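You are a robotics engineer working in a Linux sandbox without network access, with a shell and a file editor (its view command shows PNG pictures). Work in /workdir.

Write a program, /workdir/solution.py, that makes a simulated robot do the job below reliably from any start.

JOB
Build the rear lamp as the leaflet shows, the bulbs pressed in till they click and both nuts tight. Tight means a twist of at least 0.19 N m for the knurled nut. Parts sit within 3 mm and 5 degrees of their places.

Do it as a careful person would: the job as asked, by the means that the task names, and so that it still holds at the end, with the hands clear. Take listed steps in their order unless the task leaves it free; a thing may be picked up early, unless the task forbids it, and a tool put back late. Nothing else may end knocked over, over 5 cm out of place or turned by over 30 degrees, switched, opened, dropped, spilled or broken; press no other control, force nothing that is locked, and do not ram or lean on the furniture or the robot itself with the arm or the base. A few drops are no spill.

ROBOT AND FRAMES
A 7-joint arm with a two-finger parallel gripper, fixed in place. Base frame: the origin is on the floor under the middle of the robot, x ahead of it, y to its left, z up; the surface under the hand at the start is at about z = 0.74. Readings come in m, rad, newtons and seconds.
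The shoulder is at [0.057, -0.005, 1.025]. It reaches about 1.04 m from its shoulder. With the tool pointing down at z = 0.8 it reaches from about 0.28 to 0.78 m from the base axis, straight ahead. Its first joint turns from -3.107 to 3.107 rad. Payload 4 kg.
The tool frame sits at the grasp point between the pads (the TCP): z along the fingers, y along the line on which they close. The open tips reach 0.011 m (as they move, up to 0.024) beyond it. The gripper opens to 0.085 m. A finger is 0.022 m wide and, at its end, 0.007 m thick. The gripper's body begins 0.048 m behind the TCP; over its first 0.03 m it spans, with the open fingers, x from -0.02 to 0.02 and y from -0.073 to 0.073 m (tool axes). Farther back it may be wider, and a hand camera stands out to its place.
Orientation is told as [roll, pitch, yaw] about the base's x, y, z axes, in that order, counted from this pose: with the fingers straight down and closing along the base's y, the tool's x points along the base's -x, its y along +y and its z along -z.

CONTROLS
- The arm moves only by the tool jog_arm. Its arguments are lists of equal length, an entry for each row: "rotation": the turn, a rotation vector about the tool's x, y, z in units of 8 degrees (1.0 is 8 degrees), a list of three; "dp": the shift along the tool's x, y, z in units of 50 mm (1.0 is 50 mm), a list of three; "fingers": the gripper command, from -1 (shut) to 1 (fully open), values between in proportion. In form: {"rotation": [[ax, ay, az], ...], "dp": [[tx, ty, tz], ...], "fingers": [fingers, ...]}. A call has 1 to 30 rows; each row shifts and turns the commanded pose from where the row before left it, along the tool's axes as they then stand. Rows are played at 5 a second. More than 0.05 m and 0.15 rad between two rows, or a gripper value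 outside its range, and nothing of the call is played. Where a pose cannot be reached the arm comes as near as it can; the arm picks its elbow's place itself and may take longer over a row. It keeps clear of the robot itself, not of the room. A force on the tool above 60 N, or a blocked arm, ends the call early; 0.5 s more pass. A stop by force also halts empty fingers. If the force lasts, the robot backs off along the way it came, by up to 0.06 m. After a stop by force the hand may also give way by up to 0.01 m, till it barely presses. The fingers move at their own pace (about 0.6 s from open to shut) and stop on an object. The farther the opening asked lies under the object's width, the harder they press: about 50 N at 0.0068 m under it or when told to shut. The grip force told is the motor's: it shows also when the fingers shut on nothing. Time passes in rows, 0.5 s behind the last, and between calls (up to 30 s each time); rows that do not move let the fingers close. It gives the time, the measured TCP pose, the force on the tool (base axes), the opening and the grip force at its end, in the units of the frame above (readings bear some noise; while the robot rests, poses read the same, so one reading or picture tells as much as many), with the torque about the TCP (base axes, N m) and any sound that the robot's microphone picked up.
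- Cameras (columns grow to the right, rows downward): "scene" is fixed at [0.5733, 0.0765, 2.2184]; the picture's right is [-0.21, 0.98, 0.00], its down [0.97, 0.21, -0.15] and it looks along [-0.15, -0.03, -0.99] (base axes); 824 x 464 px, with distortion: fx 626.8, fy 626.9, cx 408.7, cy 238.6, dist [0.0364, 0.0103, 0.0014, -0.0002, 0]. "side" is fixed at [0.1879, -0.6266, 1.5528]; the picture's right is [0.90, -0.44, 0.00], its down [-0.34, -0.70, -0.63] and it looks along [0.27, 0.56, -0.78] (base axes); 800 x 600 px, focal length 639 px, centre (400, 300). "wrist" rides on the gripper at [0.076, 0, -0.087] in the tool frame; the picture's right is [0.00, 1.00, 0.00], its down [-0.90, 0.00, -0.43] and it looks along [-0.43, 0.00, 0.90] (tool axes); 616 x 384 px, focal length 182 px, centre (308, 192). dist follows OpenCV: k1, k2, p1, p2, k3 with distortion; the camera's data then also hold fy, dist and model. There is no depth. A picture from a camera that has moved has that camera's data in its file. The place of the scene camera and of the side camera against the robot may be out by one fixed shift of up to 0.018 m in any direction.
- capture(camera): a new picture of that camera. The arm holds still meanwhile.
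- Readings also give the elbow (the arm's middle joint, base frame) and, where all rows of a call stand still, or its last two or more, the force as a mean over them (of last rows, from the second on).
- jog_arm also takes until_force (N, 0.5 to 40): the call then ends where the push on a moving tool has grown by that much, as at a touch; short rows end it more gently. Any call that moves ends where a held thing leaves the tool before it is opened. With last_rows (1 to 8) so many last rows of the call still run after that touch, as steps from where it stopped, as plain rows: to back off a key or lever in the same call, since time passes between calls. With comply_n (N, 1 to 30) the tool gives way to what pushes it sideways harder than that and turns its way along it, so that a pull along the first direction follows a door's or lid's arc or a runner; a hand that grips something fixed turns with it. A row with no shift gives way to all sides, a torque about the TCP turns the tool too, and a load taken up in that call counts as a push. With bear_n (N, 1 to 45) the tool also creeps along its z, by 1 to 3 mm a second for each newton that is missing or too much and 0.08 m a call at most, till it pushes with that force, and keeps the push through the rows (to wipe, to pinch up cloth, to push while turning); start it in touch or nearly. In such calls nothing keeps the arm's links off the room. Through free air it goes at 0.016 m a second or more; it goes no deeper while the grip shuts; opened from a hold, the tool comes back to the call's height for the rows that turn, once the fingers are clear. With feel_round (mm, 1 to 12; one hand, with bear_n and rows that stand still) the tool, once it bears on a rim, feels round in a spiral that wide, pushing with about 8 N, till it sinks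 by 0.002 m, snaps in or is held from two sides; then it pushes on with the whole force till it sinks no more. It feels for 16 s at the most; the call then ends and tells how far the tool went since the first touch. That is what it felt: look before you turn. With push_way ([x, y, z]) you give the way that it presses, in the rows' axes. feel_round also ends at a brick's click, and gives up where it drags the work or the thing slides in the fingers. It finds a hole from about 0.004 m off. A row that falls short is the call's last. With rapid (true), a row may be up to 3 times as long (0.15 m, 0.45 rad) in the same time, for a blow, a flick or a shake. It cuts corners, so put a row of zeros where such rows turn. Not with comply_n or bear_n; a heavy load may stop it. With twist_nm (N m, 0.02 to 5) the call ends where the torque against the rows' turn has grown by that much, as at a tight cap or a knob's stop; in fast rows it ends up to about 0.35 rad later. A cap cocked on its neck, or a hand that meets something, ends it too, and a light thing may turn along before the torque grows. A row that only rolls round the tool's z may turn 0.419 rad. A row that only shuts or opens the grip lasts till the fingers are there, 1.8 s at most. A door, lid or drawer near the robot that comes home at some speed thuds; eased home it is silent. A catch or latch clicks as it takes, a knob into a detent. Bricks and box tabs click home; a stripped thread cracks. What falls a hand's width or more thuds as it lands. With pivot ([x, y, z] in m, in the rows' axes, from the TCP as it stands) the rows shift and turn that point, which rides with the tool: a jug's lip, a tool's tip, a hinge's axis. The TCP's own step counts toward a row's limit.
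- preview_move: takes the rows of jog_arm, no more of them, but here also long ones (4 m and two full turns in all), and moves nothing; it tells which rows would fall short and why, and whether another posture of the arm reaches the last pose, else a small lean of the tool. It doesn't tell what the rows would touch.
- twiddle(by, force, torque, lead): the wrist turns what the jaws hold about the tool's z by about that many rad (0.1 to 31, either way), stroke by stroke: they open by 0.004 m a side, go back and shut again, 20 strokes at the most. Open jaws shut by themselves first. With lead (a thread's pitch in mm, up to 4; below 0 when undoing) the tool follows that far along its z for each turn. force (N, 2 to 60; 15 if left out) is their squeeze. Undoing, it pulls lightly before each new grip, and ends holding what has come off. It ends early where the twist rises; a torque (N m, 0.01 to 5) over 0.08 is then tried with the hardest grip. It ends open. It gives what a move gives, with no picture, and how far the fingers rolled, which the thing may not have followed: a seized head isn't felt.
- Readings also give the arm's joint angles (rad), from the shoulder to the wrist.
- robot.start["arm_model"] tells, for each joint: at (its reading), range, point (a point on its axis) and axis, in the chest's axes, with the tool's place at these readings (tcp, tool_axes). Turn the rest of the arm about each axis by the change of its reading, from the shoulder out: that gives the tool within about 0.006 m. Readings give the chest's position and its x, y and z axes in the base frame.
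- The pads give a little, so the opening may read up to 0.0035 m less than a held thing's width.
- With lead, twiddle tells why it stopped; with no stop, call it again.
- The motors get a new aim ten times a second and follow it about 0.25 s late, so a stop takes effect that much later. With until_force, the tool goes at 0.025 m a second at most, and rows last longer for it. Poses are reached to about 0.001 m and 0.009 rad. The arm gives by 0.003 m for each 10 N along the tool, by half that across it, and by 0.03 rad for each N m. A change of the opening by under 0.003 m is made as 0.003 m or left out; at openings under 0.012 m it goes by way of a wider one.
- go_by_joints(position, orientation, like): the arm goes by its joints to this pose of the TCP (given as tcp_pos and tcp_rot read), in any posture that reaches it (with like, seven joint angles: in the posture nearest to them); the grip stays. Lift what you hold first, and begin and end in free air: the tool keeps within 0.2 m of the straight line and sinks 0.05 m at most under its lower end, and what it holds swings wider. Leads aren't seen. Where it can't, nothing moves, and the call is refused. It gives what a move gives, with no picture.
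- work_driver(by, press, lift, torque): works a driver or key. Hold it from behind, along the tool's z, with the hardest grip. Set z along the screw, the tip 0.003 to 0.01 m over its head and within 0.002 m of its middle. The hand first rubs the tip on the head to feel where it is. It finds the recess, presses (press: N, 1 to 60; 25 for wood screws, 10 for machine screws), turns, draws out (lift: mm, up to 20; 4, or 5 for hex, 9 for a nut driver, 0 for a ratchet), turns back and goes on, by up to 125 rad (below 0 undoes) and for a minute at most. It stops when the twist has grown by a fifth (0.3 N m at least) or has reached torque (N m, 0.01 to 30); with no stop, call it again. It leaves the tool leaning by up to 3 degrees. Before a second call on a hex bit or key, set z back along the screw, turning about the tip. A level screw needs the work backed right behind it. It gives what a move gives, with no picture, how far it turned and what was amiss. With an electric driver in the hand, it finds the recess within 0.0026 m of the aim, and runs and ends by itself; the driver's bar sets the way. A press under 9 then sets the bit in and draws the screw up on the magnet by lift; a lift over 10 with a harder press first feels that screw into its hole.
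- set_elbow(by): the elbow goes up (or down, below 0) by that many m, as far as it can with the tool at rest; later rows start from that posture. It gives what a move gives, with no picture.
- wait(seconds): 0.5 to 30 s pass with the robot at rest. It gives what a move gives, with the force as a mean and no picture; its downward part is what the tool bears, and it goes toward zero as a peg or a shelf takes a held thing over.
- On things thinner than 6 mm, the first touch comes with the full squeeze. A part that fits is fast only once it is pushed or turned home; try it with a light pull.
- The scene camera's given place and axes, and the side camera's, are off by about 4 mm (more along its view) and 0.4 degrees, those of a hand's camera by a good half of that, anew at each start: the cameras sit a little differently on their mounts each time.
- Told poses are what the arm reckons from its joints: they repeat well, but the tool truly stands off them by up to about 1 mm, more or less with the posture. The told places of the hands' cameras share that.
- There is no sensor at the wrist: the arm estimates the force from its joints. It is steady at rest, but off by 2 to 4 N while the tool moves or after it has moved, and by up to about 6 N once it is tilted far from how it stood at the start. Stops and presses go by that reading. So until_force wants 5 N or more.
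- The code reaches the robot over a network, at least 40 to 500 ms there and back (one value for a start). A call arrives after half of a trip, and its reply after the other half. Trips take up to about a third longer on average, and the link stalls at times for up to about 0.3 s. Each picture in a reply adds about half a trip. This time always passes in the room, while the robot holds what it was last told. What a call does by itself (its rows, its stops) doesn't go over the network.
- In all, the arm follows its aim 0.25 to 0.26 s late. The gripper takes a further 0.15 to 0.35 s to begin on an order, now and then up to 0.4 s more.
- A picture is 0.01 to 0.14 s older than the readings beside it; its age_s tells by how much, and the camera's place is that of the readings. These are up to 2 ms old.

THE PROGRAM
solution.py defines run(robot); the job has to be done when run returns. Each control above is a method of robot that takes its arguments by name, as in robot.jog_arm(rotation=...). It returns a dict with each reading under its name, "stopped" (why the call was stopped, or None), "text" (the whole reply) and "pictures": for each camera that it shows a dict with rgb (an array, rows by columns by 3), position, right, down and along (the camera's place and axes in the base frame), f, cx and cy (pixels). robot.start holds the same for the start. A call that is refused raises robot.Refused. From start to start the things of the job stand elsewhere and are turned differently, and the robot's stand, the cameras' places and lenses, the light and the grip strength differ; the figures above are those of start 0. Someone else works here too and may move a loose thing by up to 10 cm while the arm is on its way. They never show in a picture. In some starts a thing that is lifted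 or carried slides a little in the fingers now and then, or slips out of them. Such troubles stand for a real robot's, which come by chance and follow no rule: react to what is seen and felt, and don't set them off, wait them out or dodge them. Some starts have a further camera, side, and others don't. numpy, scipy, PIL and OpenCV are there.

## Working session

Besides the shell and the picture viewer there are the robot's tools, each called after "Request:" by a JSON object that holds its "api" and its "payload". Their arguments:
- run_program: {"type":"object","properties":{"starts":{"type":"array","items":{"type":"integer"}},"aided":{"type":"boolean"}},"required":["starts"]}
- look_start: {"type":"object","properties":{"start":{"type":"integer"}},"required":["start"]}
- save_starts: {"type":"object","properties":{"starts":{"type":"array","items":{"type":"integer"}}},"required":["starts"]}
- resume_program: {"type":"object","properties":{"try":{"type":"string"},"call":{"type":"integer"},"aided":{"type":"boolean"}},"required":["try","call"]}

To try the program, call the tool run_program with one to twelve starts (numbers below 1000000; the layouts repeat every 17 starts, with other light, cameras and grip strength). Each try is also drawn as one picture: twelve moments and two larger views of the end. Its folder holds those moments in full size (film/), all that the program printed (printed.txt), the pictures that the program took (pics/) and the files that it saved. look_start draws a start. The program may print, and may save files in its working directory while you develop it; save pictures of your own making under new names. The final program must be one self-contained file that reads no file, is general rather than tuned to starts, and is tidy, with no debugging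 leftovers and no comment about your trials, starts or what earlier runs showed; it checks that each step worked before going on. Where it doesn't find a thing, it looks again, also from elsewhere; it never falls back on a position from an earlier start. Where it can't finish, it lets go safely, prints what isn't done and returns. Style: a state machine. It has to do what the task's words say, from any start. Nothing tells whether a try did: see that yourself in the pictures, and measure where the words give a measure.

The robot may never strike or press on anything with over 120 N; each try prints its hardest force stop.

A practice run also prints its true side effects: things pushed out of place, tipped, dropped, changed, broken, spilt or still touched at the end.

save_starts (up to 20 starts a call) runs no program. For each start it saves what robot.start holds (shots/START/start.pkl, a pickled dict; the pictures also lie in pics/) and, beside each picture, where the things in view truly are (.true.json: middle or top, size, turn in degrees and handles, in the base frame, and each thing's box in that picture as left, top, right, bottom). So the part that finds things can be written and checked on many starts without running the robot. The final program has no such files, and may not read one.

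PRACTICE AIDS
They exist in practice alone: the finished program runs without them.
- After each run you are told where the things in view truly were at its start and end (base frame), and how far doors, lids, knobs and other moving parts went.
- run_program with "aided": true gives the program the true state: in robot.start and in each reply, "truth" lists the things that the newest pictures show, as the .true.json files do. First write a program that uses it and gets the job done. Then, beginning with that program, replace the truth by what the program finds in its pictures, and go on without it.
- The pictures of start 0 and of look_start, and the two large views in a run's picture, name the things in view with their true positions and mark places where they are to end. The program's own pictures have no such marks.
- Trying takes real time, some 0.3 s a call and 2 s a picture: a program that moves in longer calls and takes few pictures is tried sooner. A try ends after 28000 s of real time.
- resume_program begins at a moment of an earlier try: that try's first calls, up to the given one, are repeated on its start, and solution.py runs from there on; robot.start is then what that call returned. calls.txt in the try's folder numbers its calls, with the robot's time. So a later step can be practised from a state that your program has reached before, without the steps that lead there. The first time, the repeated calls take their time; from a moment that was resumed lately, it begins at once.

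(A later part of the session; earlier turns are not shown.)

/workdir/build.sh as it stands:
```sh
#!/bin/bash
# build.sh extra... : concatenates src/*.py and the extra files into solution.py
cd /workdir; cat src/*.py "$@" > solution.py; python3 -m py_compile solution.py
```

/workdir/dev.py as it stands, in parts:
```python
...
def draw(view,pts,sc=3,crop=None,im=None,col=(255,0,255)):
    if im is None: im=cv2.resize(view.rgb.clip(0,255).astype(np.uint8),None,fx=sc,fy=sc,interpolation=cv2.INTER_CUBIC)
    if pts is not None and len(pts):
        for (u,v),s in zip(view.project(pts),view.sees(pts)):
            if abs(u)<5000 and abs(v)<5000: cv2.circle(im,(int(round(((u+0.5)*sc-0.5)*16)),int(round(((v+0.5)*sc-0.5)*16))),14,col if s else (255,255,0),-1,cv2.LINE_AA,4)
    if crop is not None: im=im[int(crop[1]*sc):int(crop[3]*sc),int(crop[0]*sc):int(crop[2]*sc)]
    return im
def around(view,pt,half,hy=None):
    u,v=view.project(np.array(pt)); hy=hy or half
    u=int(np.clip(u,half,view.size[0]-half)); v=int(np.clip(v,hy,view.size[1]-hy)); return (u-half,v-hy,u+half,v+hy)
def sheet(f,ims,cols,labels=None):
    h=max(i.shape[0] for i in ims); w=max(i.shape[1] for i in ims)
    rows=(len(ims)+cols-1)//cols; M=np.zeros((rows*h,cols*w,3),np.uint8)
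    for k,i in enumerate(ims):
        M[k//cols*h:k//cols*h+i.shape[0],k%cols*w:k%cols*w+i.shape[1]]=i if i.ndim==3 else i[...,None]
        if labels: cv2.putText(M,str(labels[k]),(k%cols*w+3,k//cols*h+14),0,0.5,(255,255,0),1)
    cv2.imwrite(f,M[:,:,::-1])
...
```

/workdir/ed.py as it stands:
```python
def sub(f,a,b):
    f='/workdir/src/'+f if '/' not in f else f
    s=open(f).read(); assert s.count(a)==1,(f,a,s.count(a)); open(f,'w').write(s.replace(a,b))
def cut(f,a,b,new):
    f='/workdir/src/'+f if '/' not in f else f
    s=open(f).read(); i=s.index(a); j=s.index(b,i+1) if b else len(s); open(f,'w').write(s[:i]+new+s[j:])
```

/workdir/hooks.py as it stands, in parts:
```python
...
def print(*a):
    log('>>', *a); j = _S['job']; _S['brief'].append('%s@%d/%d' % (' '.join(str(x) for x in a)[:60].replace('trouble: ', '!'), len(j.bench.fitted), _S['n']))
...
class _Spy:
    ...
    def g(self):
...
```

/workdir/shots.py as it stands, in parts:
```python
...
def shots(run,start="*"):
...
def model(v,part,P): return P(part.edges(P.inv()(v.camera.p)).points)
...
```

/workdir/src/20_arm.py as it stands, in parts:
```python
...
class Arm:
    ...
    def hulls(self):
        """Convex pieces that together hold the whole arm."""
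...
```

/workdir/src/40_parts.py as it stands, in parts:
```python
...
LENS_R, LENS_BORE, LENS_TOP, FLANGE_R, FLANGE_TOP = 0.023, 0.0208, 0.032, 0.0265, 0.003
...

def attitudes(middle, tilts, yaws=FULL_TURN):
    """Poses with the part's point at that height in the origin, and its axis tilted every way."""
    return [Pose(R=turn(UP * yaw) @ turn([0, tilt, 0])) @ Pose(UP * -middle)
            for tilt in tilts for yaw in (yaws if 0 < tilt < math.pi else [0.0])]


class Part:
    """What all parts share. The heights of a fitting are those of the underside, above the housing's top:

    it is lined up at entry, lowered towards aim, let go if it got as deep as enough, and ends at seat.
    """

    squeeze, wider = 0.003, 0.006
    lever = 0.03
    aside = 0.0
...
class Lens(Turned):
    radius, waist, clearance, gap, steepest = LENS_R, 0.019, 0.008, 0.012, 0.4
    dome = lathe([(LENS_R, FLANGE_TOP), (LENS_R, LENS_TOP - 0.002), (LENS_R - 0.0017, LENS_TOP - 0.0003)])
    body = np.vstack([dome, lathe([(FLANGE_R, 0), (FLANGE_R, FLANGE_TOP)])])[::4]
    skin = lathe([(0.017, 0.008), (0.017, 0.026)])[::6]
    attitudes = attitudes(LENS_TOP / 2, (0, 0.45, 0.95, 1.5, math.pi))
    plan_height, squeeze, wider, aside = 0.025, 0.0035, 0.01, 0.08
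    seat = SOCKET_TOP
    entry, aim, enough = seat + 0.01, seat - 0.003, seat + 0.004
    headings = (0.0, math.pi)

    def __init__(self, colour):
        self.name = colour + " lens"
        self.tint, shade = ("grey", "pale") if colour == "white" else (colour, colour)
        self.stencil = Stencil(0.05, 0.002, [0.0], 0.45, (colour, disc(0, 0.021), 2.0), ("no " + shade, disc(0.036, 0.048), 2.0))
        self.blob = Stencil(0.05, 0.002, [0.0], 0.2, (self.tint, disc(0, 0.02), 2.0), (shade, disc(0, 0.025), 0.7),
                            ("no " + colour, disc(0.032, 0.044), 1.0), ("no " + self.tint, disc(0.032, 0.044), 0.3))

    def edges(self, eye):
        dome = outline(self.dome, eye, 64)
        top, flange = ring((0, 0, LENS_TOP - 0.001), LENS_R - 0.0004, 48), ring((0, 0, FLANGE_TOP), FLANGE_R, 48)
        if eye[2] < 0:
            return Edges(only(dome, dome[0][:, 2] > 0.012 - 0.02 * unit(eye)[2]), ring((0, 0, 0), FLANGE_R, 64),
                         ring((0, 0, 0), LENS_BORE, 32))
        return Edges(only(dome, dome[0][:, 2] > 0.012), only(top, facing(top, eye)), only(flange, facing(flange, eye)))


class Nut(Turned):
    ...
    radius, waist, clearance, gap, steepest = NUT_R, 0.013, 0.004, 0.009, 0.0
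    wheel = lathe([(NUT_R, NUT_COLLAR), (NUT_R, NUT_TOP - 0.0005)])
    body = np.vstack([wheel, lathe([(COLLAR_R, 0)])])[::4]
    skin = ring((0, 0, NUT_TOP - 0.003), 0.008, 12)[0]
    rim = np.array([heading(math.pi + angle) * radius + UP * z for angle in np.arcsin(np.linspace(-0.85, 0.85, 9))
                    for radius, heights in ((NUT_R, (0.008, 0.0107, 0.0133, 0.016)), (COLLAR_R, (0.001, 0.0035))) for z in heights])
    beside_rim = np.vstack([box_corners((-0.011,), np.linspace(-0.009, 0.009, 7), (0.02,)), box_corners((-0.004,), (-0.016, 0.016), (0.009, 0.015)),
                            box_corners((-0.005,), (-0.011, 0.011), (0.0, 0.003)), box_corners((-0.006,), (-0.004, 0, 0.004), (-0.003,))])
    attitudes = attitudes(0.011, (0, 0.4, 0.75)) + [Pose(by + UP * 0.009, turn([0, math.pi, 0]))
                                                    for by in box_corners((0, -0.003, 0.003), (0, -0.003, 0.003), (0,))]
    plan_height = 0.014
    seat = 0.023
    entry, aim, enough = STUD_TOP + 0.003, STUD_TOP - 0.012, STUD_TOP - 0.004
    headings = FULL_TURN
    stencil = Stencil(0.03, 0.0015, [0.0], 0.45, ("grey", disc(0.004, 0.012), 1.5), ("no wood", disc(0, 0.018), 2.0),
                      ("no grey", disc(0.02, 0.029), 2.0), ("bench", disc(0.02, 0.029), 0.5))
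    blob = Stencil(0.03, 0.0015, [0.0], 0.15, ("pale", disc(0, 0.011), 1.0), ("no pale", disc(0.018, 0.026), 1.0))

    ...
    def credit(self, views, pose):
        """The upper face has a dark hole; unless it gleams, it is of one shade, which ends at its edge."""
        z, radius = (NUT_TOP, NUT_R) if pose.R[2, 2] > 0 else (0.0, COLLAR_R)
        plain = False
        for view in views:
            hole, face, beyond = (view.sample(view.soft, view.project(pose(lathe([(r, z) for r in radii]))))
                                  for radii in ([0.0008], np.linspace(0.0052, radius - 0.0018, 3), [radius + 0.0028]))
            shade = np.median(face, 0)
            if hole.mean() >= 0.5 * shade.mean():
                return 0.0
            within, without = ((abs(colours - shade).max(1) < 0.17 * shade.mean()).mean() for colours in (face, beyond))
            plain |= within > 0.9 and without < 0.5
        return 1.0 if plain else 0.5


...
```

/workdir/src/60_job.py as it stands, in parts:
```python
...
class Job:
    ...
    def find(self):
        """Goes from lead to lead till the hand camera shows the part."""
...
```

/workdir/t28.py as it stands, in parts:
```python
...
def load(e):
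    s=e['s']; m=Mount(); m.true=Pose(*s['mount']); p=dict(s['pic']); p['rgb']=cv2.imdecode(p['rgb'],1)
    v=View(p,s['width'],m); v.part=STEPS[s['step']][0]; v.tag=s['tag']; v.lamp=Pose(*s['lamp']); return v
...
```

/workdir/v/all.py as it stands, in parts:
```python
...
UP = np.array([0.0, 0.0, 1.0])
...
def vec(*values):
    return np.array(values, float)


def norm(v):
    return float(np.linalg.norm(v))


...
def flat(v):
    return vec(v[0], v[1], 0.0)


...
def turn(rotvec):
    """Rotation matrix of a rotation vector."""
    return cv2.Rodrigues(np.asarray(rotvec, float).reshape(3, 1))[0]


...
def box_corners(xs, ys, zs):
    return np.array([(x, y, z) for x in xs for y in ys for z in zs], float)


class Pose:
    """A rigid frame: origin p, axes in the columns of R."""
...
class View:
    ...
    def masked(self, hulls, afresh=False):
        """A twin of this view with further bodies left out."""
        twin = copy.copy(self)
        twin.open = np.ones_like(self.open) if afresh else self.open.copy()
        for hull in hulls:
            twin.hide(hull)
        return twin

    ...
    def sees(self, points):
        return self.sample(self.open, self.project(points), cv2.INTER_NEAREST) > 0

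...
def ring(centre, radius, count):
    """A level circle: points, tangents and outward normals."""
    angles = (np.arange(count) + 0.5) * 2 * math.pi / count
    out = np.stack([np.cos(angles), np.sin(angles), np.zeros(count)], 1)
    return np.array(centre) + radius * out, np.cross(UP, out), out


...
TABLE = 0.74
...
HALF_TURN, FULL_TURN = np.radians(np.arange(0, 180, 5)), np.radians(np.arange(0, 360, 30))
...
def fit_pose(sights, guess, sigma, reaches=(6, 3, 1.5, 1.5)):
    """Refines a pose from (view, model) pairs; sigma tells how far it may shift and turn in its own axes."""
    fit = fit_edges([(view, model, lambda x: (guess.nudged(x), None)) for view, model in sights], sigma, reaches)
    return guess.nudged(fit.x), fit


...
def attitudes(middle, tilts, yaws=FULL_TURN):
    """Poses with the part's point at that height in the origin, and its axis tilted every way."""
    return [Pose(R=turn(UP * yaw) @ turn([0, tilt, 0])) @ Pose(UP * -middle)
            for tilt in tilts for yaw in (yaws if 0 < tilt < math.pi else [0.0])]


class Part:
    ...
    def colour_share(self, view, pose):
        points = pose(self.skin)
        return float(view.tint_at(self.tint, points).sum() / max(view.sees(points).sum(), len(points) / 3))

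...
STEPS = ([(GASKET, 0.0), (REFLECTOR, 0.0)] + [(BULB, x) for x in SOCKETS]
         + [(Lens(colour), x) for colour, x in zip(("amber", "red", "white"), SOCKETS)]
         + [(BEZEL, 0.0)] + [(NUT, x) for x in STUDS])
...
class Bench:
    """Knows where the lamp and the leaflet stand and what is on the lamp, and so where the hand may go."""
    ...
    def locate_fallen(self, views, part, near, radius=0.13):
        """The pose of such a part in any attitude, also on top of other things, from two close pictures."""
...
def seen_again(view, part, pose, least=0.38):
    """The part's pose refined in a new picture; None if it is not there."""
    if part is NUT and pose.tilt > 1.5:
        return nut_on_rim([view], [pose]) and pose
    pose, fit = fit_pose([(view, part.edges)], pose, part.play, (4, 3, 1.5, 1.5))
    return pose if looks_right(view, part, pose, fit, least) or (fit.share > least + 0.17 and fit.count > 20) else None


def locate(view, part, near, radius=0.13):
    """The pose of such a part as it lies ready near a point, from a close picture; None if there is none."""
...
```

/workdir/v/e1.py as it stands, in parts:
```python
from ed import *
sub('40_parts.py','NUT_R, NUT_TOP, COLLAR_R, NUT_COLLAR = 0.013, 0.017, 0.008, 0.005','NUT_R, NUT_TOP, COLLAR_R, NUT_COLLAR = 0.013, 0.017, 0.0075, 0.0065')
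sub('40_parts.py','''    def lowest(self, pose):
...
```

```bash
cd /workdir && cat t28.py | head -30; cat t39.py; cat > t50.py <<'E'
from shots import *
out=[]
for d in sorted(glob.glob('runs/02[0-9]_*')):
    if not os.path.exists(d+'/shots.pkl'): continue
    S=pickle.load(open(d+'/shots.pkl','rb'))
    if not S or isinstance(S[0],tuple): continue
    for i,(a,b) in enumerate(zip(S,S[1:])):
        if a['tag']!='find wrist' or b['tag']!='find wrist' or not a.get('truth') or a['step']>10: continue
        part=STEPS[a['step']][0]
        if not isinstance(part,Lens): continue
        pa,pb=vec(*a['pic']['position']),vec(*b['pic']['position'])
        if norm(vec(*a['pic']['along'])-vec(*b['pic']['along']))>0.03 or not 0.04<norm(pa-pb)<0.105: continue
        T=[t for t in a['truth'] if part.name in t['name']]
        if not T: continue
        t=T[0]; c=vec(*t['centre'])
        if t['tilt']==0 and abs(c[2]-0.756)<0.002: continue
        if norm(c-pa)>0.3: continue
        out.append(dict(start=d[5:],i=i,a=a,b=b,true=t)); print(d[5:],i,part.name,t['centre'],t['tilt'],round(norm(c-pa),2))
pickle.dump(out,open('v/lenses.pkl','wb'))
E
python3 t50.py
```

```text
from shots import *
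D=pickle.load(open('v/held.pkl','rb'))
def load(e):
    s=e['s']; m=Mount(); m.true=Pose(*s['mount']); p=dict(s['pic']); p['rgb']=cv2.imdecode(p['rgb'],1)
    v=View(p,s['width'],m); v.part=STEPS[s['step']][0]; v.tag=s['tag']; v.lamp=Pose(*s['lamp']); return v
def axes(v):
    across=v.tool.R[:,1]; ahead=unit(np.cross(across,UP)); return np.array([ahead,across,np.cross(ahead,across)])
def centre(part): return vec(0,0,(part.body[:,2].max()+part.body[:,2].min())/2)
if __name__=='__main__':
  key=None
  for e in D:
    v=load(e); part=v.part
    if sys.argv[1] not in part.name: continue
    if key!=(e['start'],e['hold']): key=(e['start'],e['hold']); holds=[Pose(*e['first'])]; print(); print('%6s %-6s'%(e['start'],part.name[:6]),end=' '); n=0
    n+=1
    if n>3: continue
    h,slid=fit_held(v,part,holds)
    if slid: holds.append(h)
    c=centre(part); A=axes(v); t=vec(*e['true']['centre']); a0=(v.tool@holds[0])(c)
    f=lambda x:'(%4.1f %4.1f %4.1f)'%tuple(1000*A@x)
    print('| true',f(t-a0),'t%d'%e['true']['tilt'],'err',f((v.tool@h)(c)-t) if h else None,'t%d'%round(math.degrees((v.tool@h).tilt)) if h else '','S' if slid else ' ',end=' ')
from shots import *
# pairs of looks at a nut, with the truth
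D=[]
for d in sorted(glob.glob('runs/030_*')):
    st=int(d.split('start')[1]); S=pickle.load(open(d+'/shots.pkl','rb')); n={}
    for i in range(len(S)-1):
        a,b=S[i],S[i+1]
        if a['tag']==b['tag']=='find wrist' and a['step']>=9 and a['truth'] and np.abs(vec(*a['pic']['along'])-b['pic']['along']).max()<0.02 and b['call']-a['call']<5 and 0.04<norm(vec(*a['pic']['position'])-b['pic']['position'])<0.11:
            c=vec(*a['pic']['position'])
            for t in a['truth']:
                key=(tuple(np.round(t['centre'],2)),t['tilt'])
                if 'nut' in t['name'] and 0.73<t['centre'][2]<0.79 and norm(flat(vec(*t['centre'])-c))<0.1 and n.get(key,0)<2:
                    n[key]=n.get(key,0)+1; D.append(dict(start=st,i=i,a=a,b=b,true=t))
pickle.dump(D,open('v/nuts2.pkl','wb')); print(len(D),sum(d['true']['tilt']>10 for d in D))
020_start16 102 white lens [0.688, 0.428, 0.756] 180 0.21
020_start16 130 white lens [0.688, 0.428, 0.756] 180 0.21
020_start16 132 white lens [0.688, 0.428, 0.756] 180 0.2
020_start16 134 white lens [0.688, 0.428, 0.756] 180 0.24
020_start16 146 white lens [0.688, 0.428, 0.756] 180 0.24
020_start16 148 white lens [0.688, 0.428, 0.756] 180 0.29
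020_start16 152 white lens [0.688, 0.428, 0.756] 180 0.22
020_start16 178 white lens [0.688, 0.428, 0.756] 180 0.21
020_start16 180 white lens [0.688, 0.428, 0.756] 180 0.19
020_start16 182 white lens [0.688, 0.428, 0.756] 180 0.24
020_start16 194 white lens [0.688, 0.428, 0.756] 180 0.24
020_start16 196 white lens [0.688, 0.428, 0.756] 180 0.29
020_start16 200 white lens [0.688, 0.428, 0.756] 180 0.21
020_start16 228 white lens [0.688, 0.428, 0.756] 180 0.21
020_start16 230 white lens [0.688, 0.428, 0.756] 180 0.24
020_start16 242 white lens [0.688, 0.428, 0.756] 180 0.24
020_start16 244 white lens [0.688, 0.428, 0.756] 180 0.29
020_start16 248 white lens [0.688, 0.428, 0.756] 180 0.22
020_start16 274 white lens [0.688, 0.428, 0.756] 180 0.21
020_start16 276 white lens [0.688, 0.428, 0.756] 180 0.19
020_start16 278 white lens [0.688, 0.428, 0.756] 180 0.24
020_start16 290 white lens [0.688, 0.428, 0.756] 180 0.23
020_start16 292 white lens [0.688, 0.428, 0.756] 180 0.29
023_start16 0 white lens [0.688, 0.428, 0.756] 180 0.21
023_start16 2 white lens [0.688, 0.428, 0.756] 180 0.19
023_start16 8 white lens [0.688, 0.427, 0.756] 180 0.19
023_start16 14 white lens [0.688, 0.427, 0.756] 180 0.19
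023_start16 20 white lens [0.689, 0.426, 0.756] 180 0.19
023_start16 26 white lens [0.689, 0.426, 0.756] 180 0.19
023_start16 32 white lens [0.689, 0.426, 0.756] 180 0.2
023_start16 38 white lens [0.689, 0.425, 0.756] 180 0.19
023_start16 44 white lens [0.689, 0.425, 0.756] 180 0.2
023_start16 50 white lens [0.689, 0.425, 0.756] 180 0.19
023_start16 56 white lens [0.689, 0.425, 0.756] 180 0.2
024_start16 0 white lens [0.688, 0.428, 0.756] 180 0.21
024_start16 2 white lens [0.688, 0.428, 0.756] 180 0.19
024_start16 6 white lens [0.688, 0.428, 0.756] 180 0.19
024_start16 12 white lens [0.72, 0.316, 0.765] 97 0.19
024_start16 16 white lens [0.72, 0.316, 0.765] 97 0.19
024_start16 20 white lens [0.72, 0.316, 0.765] 97 0.19
024_start16 24 white lens [0.72, 0.316, 0.765] 97 0.19
024_start16 28 white lens [0.72, 0.316, 0.765] 97 0.19
024_start16 32 white lens [0.72, 0.316, 0.765] 97 0.19
024_start16 36 white lens [0.72, 0.316, 0.765] 97 0.19
024_start16 40 white lens [0.72, 0.316, 0.765] 97 0.19
024_start16 44 white lens [0.72, 0.316, 0.765] 97 0.19
025_start16 0 white lens [0.688, 0.428, 0.756] 180 0.21
025_start16 2 white lens [0.688, 0.428, 0.756] 180 0.19
025_start16 6 white lens [0.688, 0.428, 0.756] 180 0.19
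025_start16 10 white lens [0.688, 0.428, 0.756] 180 0.19
025_start16 14 white lens [0.688, 0.428, 0.756] 180 0.19
025_start16 18 white lens [0.688, 0.428, 0.756] 180 0.19
025_start16 22 white lens [0.688, 0.428, 0.756] 180 0.19
025_start16 26 white lens [0.688, 0.428, 0.756] 180 0.19
025_start16 30 white lens [0.688, 0.428, 0.756] 180 0.19
025_start16 34 white lens [0.688, 0.428, 0.756] 180 0.2
025_start16 38 white lens [0.688, 0.428, 0.756] 180 0.19
027_start16 0 white lens [0.688, 0.428, 0.756] 180 0.21
027_start16 2 white lens [0.688, 0.428, 0.756] 180 0.19
027_start16 8 white lens [0.471, 0.27, 0.765] 97 0.19
028_start60 94 amber lens [0.491, 0.014, 0.811] 7 0.14
029_start69 93 red lens [0.658, 0.397, 0.756] 180 0.22
029_start69 95 red lens [0.658, 0.397, 0.756] 180 0.21
029_start69 97 red lens [0.658, 0.397, 0.756] 180 0.19
029_start69 103 red lens [0.458, 0.183, 0.765] 97 0.19
029_start69 124 white lens [0.479, 0.639, 0.756] 180 0.22
029_start69 126 white lens [0.479, 0.639, 0.756] 180 0.19
029_start69 132 white lens [0.26, 0.526, 0.765] 97 0.19
029_start71 95 red lens [0.664, 0.262, 0.756] 180 0.22
029_start71 97 red lens [0.664, 0.262, 0.756] 180 0.19
029_start71 103 red lens [0.436, 0.229, 0.765] 97 0.19
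029_start77 122 white lens [0.353, -0.382, 0.756] 180 0.21
029_start77 124 white lens [0.353, -0.382, 0.756] 180 0.19
029_start77 130 white lens [0.403, -0.474, 0.765] 97 0.19
029_start80 143 red lens [0.296, -0.244, 0.756] 180 0.23
029_start80 145 red lens [0.296, -0.244, 0.756] 180 0.19
029_start80 150 red lens [0.296, -0.244, 0.756] 180 0.19
029_start80 166 red lens [0.296, -0.244, 0.756] 180 0.22
029_start80 168 red lens [0.296, -0.244, 0.756] 180 0.27
029_start80 192 red lens [0.296, -0.244, 0.756] 180 0.29
029_start80 196 red lens [0.296, -0.244, 0.756] 180 0.19
029_start80 201 red lens [0.296, -0.244, 0.756] 180 0.19
029_start80 206 red lens [0.296, -0.244, 0.756] 180 0.19
029_start80 212 red lens [0.372, -0.301, 0.756] 180 0.19
029_start80 218 red lens [0.619, -0.12, 0.764] 96 0.19
029_start82 118 white lens [0.663, 0.005, 0.756] 180 0.23
029_start82 120 white lens [0.663, 0.005, 0.756] 180 0.19
029_start82 126 white lens [0.61, 0.122, 0.765] 97 0.19
```

```bash
cd /workdir && cat > t51.py <<'E'
from t28 import *
import time
def cases(files=('v/lenses.pkl',)):
    n={}
    for f in files:
      for e in pickle.load(open(f,'rb')):
        t=e['true']; c=vec(*t['centre']); key=(e['start'].split('_')[1],t['name'],tuple(np.round(c,2)))
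        V=[load(dict(s=e[k])) for k in 'ab']
        if not all(v.sees(c+ring((0,0,0),0.028,12)[0]).all() for v in V): continue
        n[key]=n.get(key,0)+1
        if n[key]>4: continue
        b=Bench(); b.lamp=V[0].lamp; b.leaflet=Pose(*e['a']['leaflet']); b.fitted=STEPS[:e['a']['step']]
        yield e,V,t,c,b,V[0].part
def show(p,c): return 'None' if p is None else 'tilt %3d err %s'%(math.degrees(math.acos(min(1,p.R[2,2]))),((p((0,0,0.016))-c)*1000).round(1))
if __name__=='__main__':
  for e,V,t,c,b,part in cases():
    pose=locate(V[0].masked(b.hulls()),part,c,0.05); again=pose and seen_again(V[1],part,pose,0.5)
    t0=time.time(); p=b.locate_fallen(V,part,c,0.05)
    print(e['start'],e['i'],part.name,'true',t['tilt'],'| ready',pose and again and round(norm(again.p-pose.p)*1000,1),'| fallen',show(p,c),round(time.time()-t0,1),flush=True)
E
python3 t51.py
```

```text
020_start16 102 white lens true 180 | ready None | fallen tilt 179 err [-0.3 -0.7  1.2] 3.5
020_start16 130 white lens true 180 | ready None | fallen tilt 179 err [ 0.3 -0.2  0.8] 3.4
020_start16 132 white lens true 180 | ready None | fallen tilt 179 err [ 0.1 -0.2  0.8] 3.5
020_start16 134 white lens true 180 | ready None | fallen tilt 179 err [-0.1 -0.7  0.7] 3.3
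023_start16 38 white lens true 180 | ready None | fallen tilt 178 err [-0.2  0.4  0.7] 3.4
023_start16 44 white lens true 180 | ready None | fallen tilt 179 err [0.2 0.4 1.1] 3.2
023_start16 50 white lens true 180 | ready None | fallen tilt 179 err [-0.   0.1  1. ] 3.6
023_start16 56 white lens true 180 | ready None | fallen tilt 179 err [ 0.1 -0.2  0.4] 3.3
024_start16 12 white lens true 97 | ready None | fallen tilt  96 err [ 0.8 -0.   1.6] 3.5
024_start16 16 white lens true 97 | ready None | fallen tilt  96 err [0.6 0.2 1.2] 3.2
024_start16 20 white lens true 97 | ready None | fallen tilt  96 err [ 0.9 -0.1  1.7] 3.1
024_start16 24 white lens true 97 | ready None | fallen tilt  96 err [ 0.9 -0.3  2. ] 3.4
027_start16 8 white lens true 97 | ready None | fallen tilt  96 err [ 0.8 -0.3  0.2] 3.2
028_start60 94 amber lens true 7 | ready None | fallen tilt   6 err [-0.5 -0.8  1.1] 3.5
029_start69 95 red lens true 180 | ready None | fallen tilt 179 err [ 1.5 -0.3  0.3] 3.4
029_start69 97 red lens true 180 | ready None | fallen tilt 179 err [ 1.4  0.3 -0.3] 3.3
029_start69 103 red lens true 97 | ready None | fallen tilt  96 err [ 1.7  1.  -0.2] 3.7
029_start69 124 white lens true 180 | ready None | fallen tilt 173 err [1.  0.5 1.1] 3.4
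029_start69 126 white lens true 180 | ready None | fallen tilt 179 err [1.1 0.1 0.4] 3.5
029_start69 132 white lens true 97 | ready None | fallen tilt  95 err [1.3 0.7 0.6] 3.4
029_start71 95 red lens true 180 | ready None | fallen tilt 179 err [ 0.2 -1.3 -0.2] 3.3
029_start71 97 red lens true 180 | ready None | fallen tilt 179 err [ 0.1 -0.9 -0. ] 3.4
029_start71 103 red lens true 97 | ready None | fallen tilt  96 err [ 0.2 -0.6  0.1] 3.2
029_start77 122 white lens true 180 | ready None | fallen tilt 179 err [ 0.9 -0.3  0.4] 3.4
029_start77 124 white lens true 180 | ready None | fallen tilt 179 err [0.8 0.1 0.4] 3.2
029_start77 130 white lens true 97 | ready None | fallen tilt  96 err [ 0.6 -0.4  0.1] 3.4
029_start80 145 red lens true 180 | ready None | fallen tilt  14 err [-2.5  1.4  4.6] 3.1
029_start80 150 red lens true 180 | ready None | fallen tilt   8 err [-3.6 -0.1  4.8] 3.2
029_start80 166 red lens true 180 | ready None | fallen tilt  15 err [0.3 1.6 4.9] 3.4
029_start80 196 red lens true 180 | ready None | fallen tilt  11 err [-1.7  0.8  5.6] 3.4
029_start80 212 red lens true 180 | ready None | fallen tilt 178 err [ 0.7  0.7 -0.8] 3.6
029_start80 218 red lens true 96 | ready None | fallen tilt  94 err [1.  1.1 0.7] 3.2
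029_start82 120 white lens true 180 | ready None | fallen tilt 179 err [ 1.2 -1.7  0.5] 3.3
029_start82 126 white lens true 97 | ready None | fallen tilt  95 err [ 1.9 -0.3  0.4] 3.3
```

```bash
cd /workdir && cat > t52.py <<'E'
from t51 import *
ims=[]
for e,V,t,c,b,part in cases():
    if e['start']!='029_start80' or e['i'] not in (145,150,196): continue
    T=Pose(c+UP*0.016,turn([0,math.pi,0])); sights=[(v,part.edges) for v in V]
    p,f=fit_pose(sights,T,part.tumble,(3,2,1.5,1.5)); q=b.locate_fallen(V,part,c,0.05); q2,g=fit_pose(sights,q,part.tumble,(1.5,))
    print(show(p,c),f.count,f.share,[round(part.colour_share(v,p),2) for v in V],'|',show(q,c),g.count,g.share)
    spots=[(round(score*min(part.colour_share(view, spot @ part.attitudes[0]) for view in V),2), ((spot.p-c)*1000).round()) for height in np.arange(0.008, 0.085, 0.007) for score, spot in part.blob.find(V[0], flat(c) + UP * (TABLE + height), 0.05)]
    print(sorted(spots,key=lambda s:-s[0])[:8])
    for v in V: ims+=[draw(v,model(v,part,p),4,around(v,c,45)),draw(v,model(v,part,q),4,around(v,c,45))]
sheet('v/a.png',ims,4)
E
python3 t52.py
```

```text
tilt 178 err [ 0.2  0.4 -0.2] 191 0.8842592592592593 [0.93, 0.74] | tilt  14 err [-2.5  1.4  4.6] 79 0.5197368421052632
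[(0.55, array([ 4., -4., 27.])), (0.53, array([ 6., -6., 34.])), (0.51, array([-4.,  2., 13.])), (0.48, array([-2.,  0., 20.])), (0.47, array([-6.,  2.,  6.])), (0.39, array([  8., -10.,  41.])), (0.37, array([-8.,  6., -1.])), (0.33, array([-10.,   8.,  -8.]))]
tilt 178 err [ 0.1  0.3 -0.1] 186 0.8651162790697674 [0.94, 0.76] | tilt   8 err [-3.6 -0.1  4.8] 83 0.535483870967742
[(0.59, array([-4.,  2., 13.])), (0.51, array([ 0., -2., 27.])), (0.5, array([-2.,  0., 20.])), (0.49, array([-6.,  4.,  6.])), (0.48, array([ 4., -8., 34.])), (0.43, array([-8.,  8., -1.])), (0.43, array([  6., -10.,  41.])), (0.36, array([-10.,  10.,  -8.]))]
tilt 178 err [ 0.2  0.6 -0.2] 192 0.8930232558139535 [0.8, 0.81] | tilt  11 err [-1.7  0.8  5.6] 80 0.5128205128205128
[(0.52, array([-4.,  0., 13.])), (0.5, array([ 0., -4., 27.])), (0.48, array([-2., -2., 20.])), (0.46, array([-6.,  2.,  6.])), (0.46, array([ 4., -8., 34.])), (0.39, array([  6., -10.,  41.])), (0.33, array([-10.,   4.,  -1.])), (0.32, array([-14.,   6.,  -8.]))]
```

View /workdir/v/a.png

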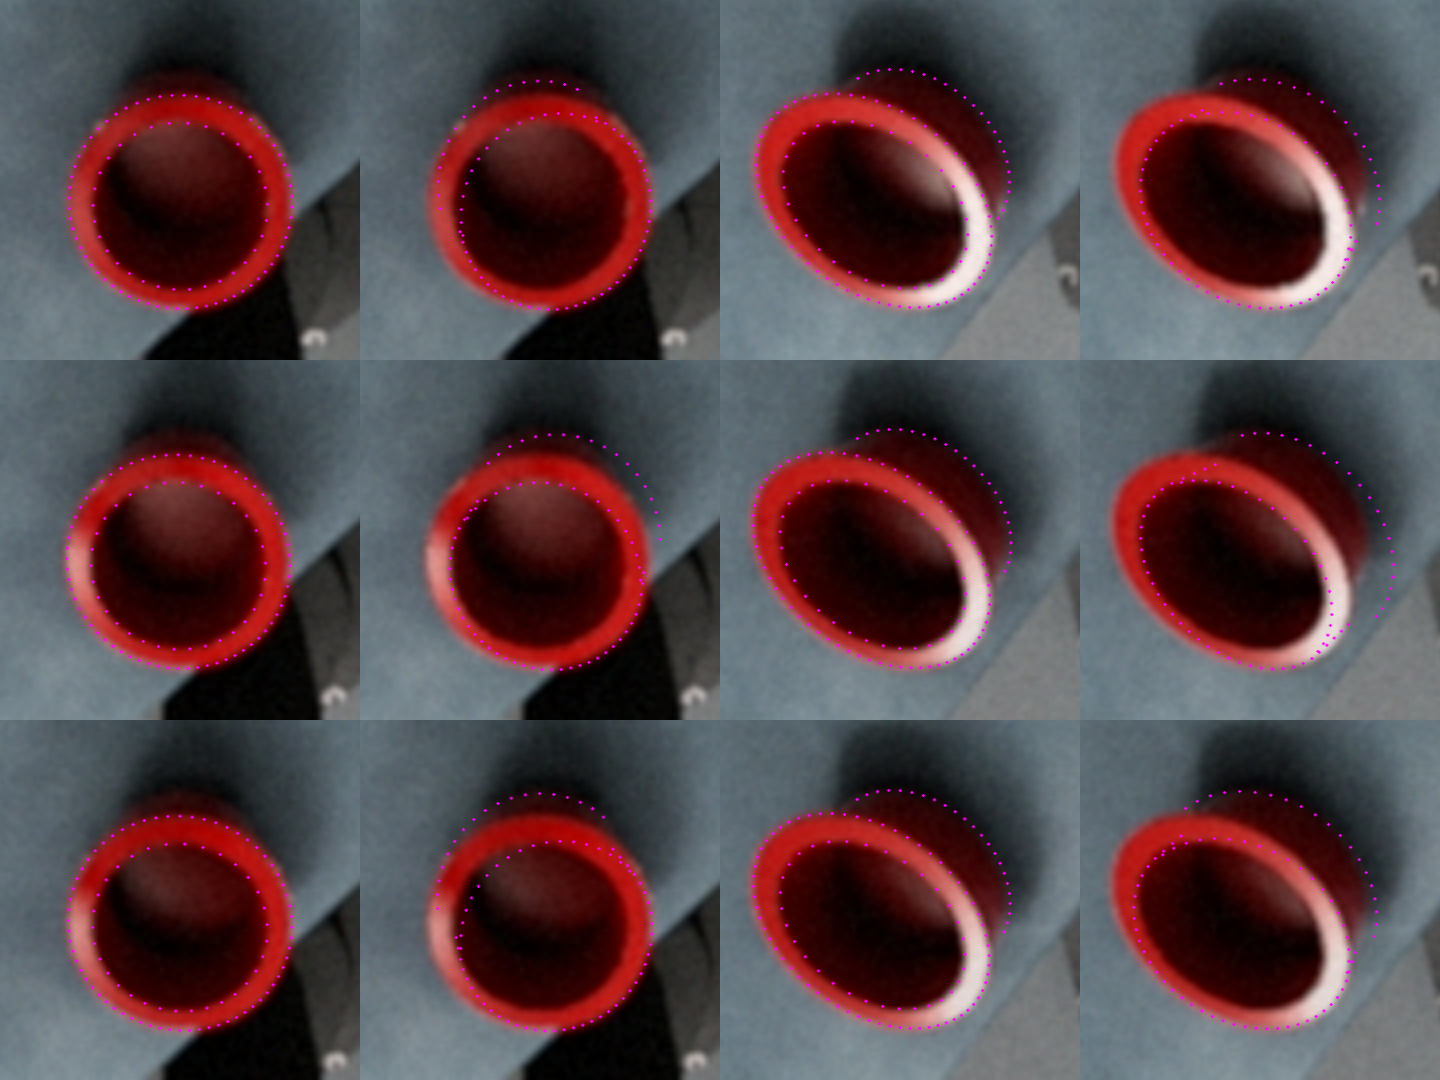

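```bash
cd /workdir && python3 - <<'E'
from ed import *
cut('40_parts.py','def attitudes(','class Part:','''def attitudes(middle, tilts, yaws=FULL_TURN):
    """Poses with the part's point at that height in the origin, and its axis tilted every way."""
    return [Pose(R=turn(UP * yaw) @ turn([0, tilt, 0])) @ Pose(UP * -middle) for tilt in tilts for yaw in (yaws if tilt else [0.0])]


def overturned(middle, step):
    """Upside-down poses with the part's point at that height in the origin, or a step beside it."""
    return [Pose(by + UP * middle, turn([0, math.pi, 0])) for by in box_corners((0, -step, step), (0, -step, step), (0,))]


''')
sub('40_parts.py','attitudes(LENS_TOP / 2, (0, 0.45, 0.95, 1.5, math.pi))','attitudes(LENS_TOP / 2, (0, 0.45, 0.95, 1.5)) + overturned(LENS_TOP / 2, 0.005)')
sub('40_parts.py','''attitudes(0.011, (0, 0.4, 0.75)) + [Pose(by + UP * 0.009, turn([0, math.pi, 0]))
                                                    for by in box_corners((0, -0.003, 0.003), (0, -0.003, 0.003), (0,))]''','attitudes(0.011, (0, 0.4, 0.75)) + overturned(0.009, 0.003)')
sub('40_parts.py','''            within, without = (''','''            inside, outside = (''')
sub('40_parts.py','within > 0.9 and without < 0.5','inside > 0.9 and outside < 0.5')
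E
python3 t51.py | grep -v 16
```

```text
028_start60 94 amber lens true 7 | ready None | fallen tilt   6 err [-0.5 -0.8  1.1] 5.6
029_start69 95 red lens true 180 | ready None | fallen tilt 179 err [ 1.5 -0.3  0.3] 4.3
029_start69 97 red lens true 180 | ready None | fallen tilt 179 err [ 1.3  0.2 -0.3] 4.4
029_start69 103 red lens true 97 | ready None | fallen tilt  96 err [ 1.7  1.  -0.2] 4.8
029_start69 124 white lens true 180 | ready None | fallen tilt 179 err [1.1 0.4 0.4] 4.4
029_start69 126 white lens true 180 | ready None | fallen tilt 179 err [1.1 0.1 0.4] 3.9
029_start69 132 white lens true 97 | ready None | fallen tilt  95 err [1.3 0.7 0.6] 3.9
029_start71 95 red lens true 180 | ready None | fallen tilt 179 err [ 0.1 -1.3 -0.1] 4.2
029_start71 97 red lens true 180 | ready None | fallen tilt 179 err [ 0.1 -0.9 -0. ] 3.9
029_start71 103 red lens true 97 | ready None | fallen tilt  96 err [ 0.2 -0.6  0.1] 3.8
029_start77 122 white lens true 180 | ready None | fallen tilt 179 err [ 0.9 -0.3  0.4] 4.3
029_start77 124 white lens true 180 | ready None | fallen tilt 179 err [0.8 0.1 0.4] 4.0
029_start77 130 white lens true 97 | ready None | fallen tilt  96 err [ 0.6 -0.4  0.1] 4.0
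029_start80 145 red lens true 180 | ready None | fallen tilt 178 err [ 0.2  0.4 -0.2] 4.1
029_start80 150 red lens true 180 | ready None | fallen tilt 178 err [ 0.1  0.3 -0.1] 4.0
029_start80 196 red lens true 180 | ready None | fallen tilt 178 err [ 0.2  0.6 -0.2] 5.0
029_start80 212 red lens true 180 | ready None | fallen tilt 179 err [ 0.5  1.  -1.2] 4.2
029_start80 218 red lens true 96 | ready None | fallen tilt  94 err [1.  1.1 0.7] 4.2
029_start82 120 white lens true 180 | ready None | fallen tilt 179 err [ 1.3 -1.7  0.4] 3.9
029_start82 126 white lens true 97 | ready None | fallen tilt  95 err [ 1.9 -0.3  0.4] 3.9
```

```bash
cd /workdir && cat > drops2.py <<'E'

def PLAN_DROPS(rng):
    steps = [rng.choice(9), 9 + rng.choice(2)]
    return {int(s): float(rng.choice([0.02, rng.uniform(0.05, 0.3), rng.uniform(0.05, 0.3)])) for s in steps}
E
./build.sh hooks.py drops2.py
```

```text
(no output)
```

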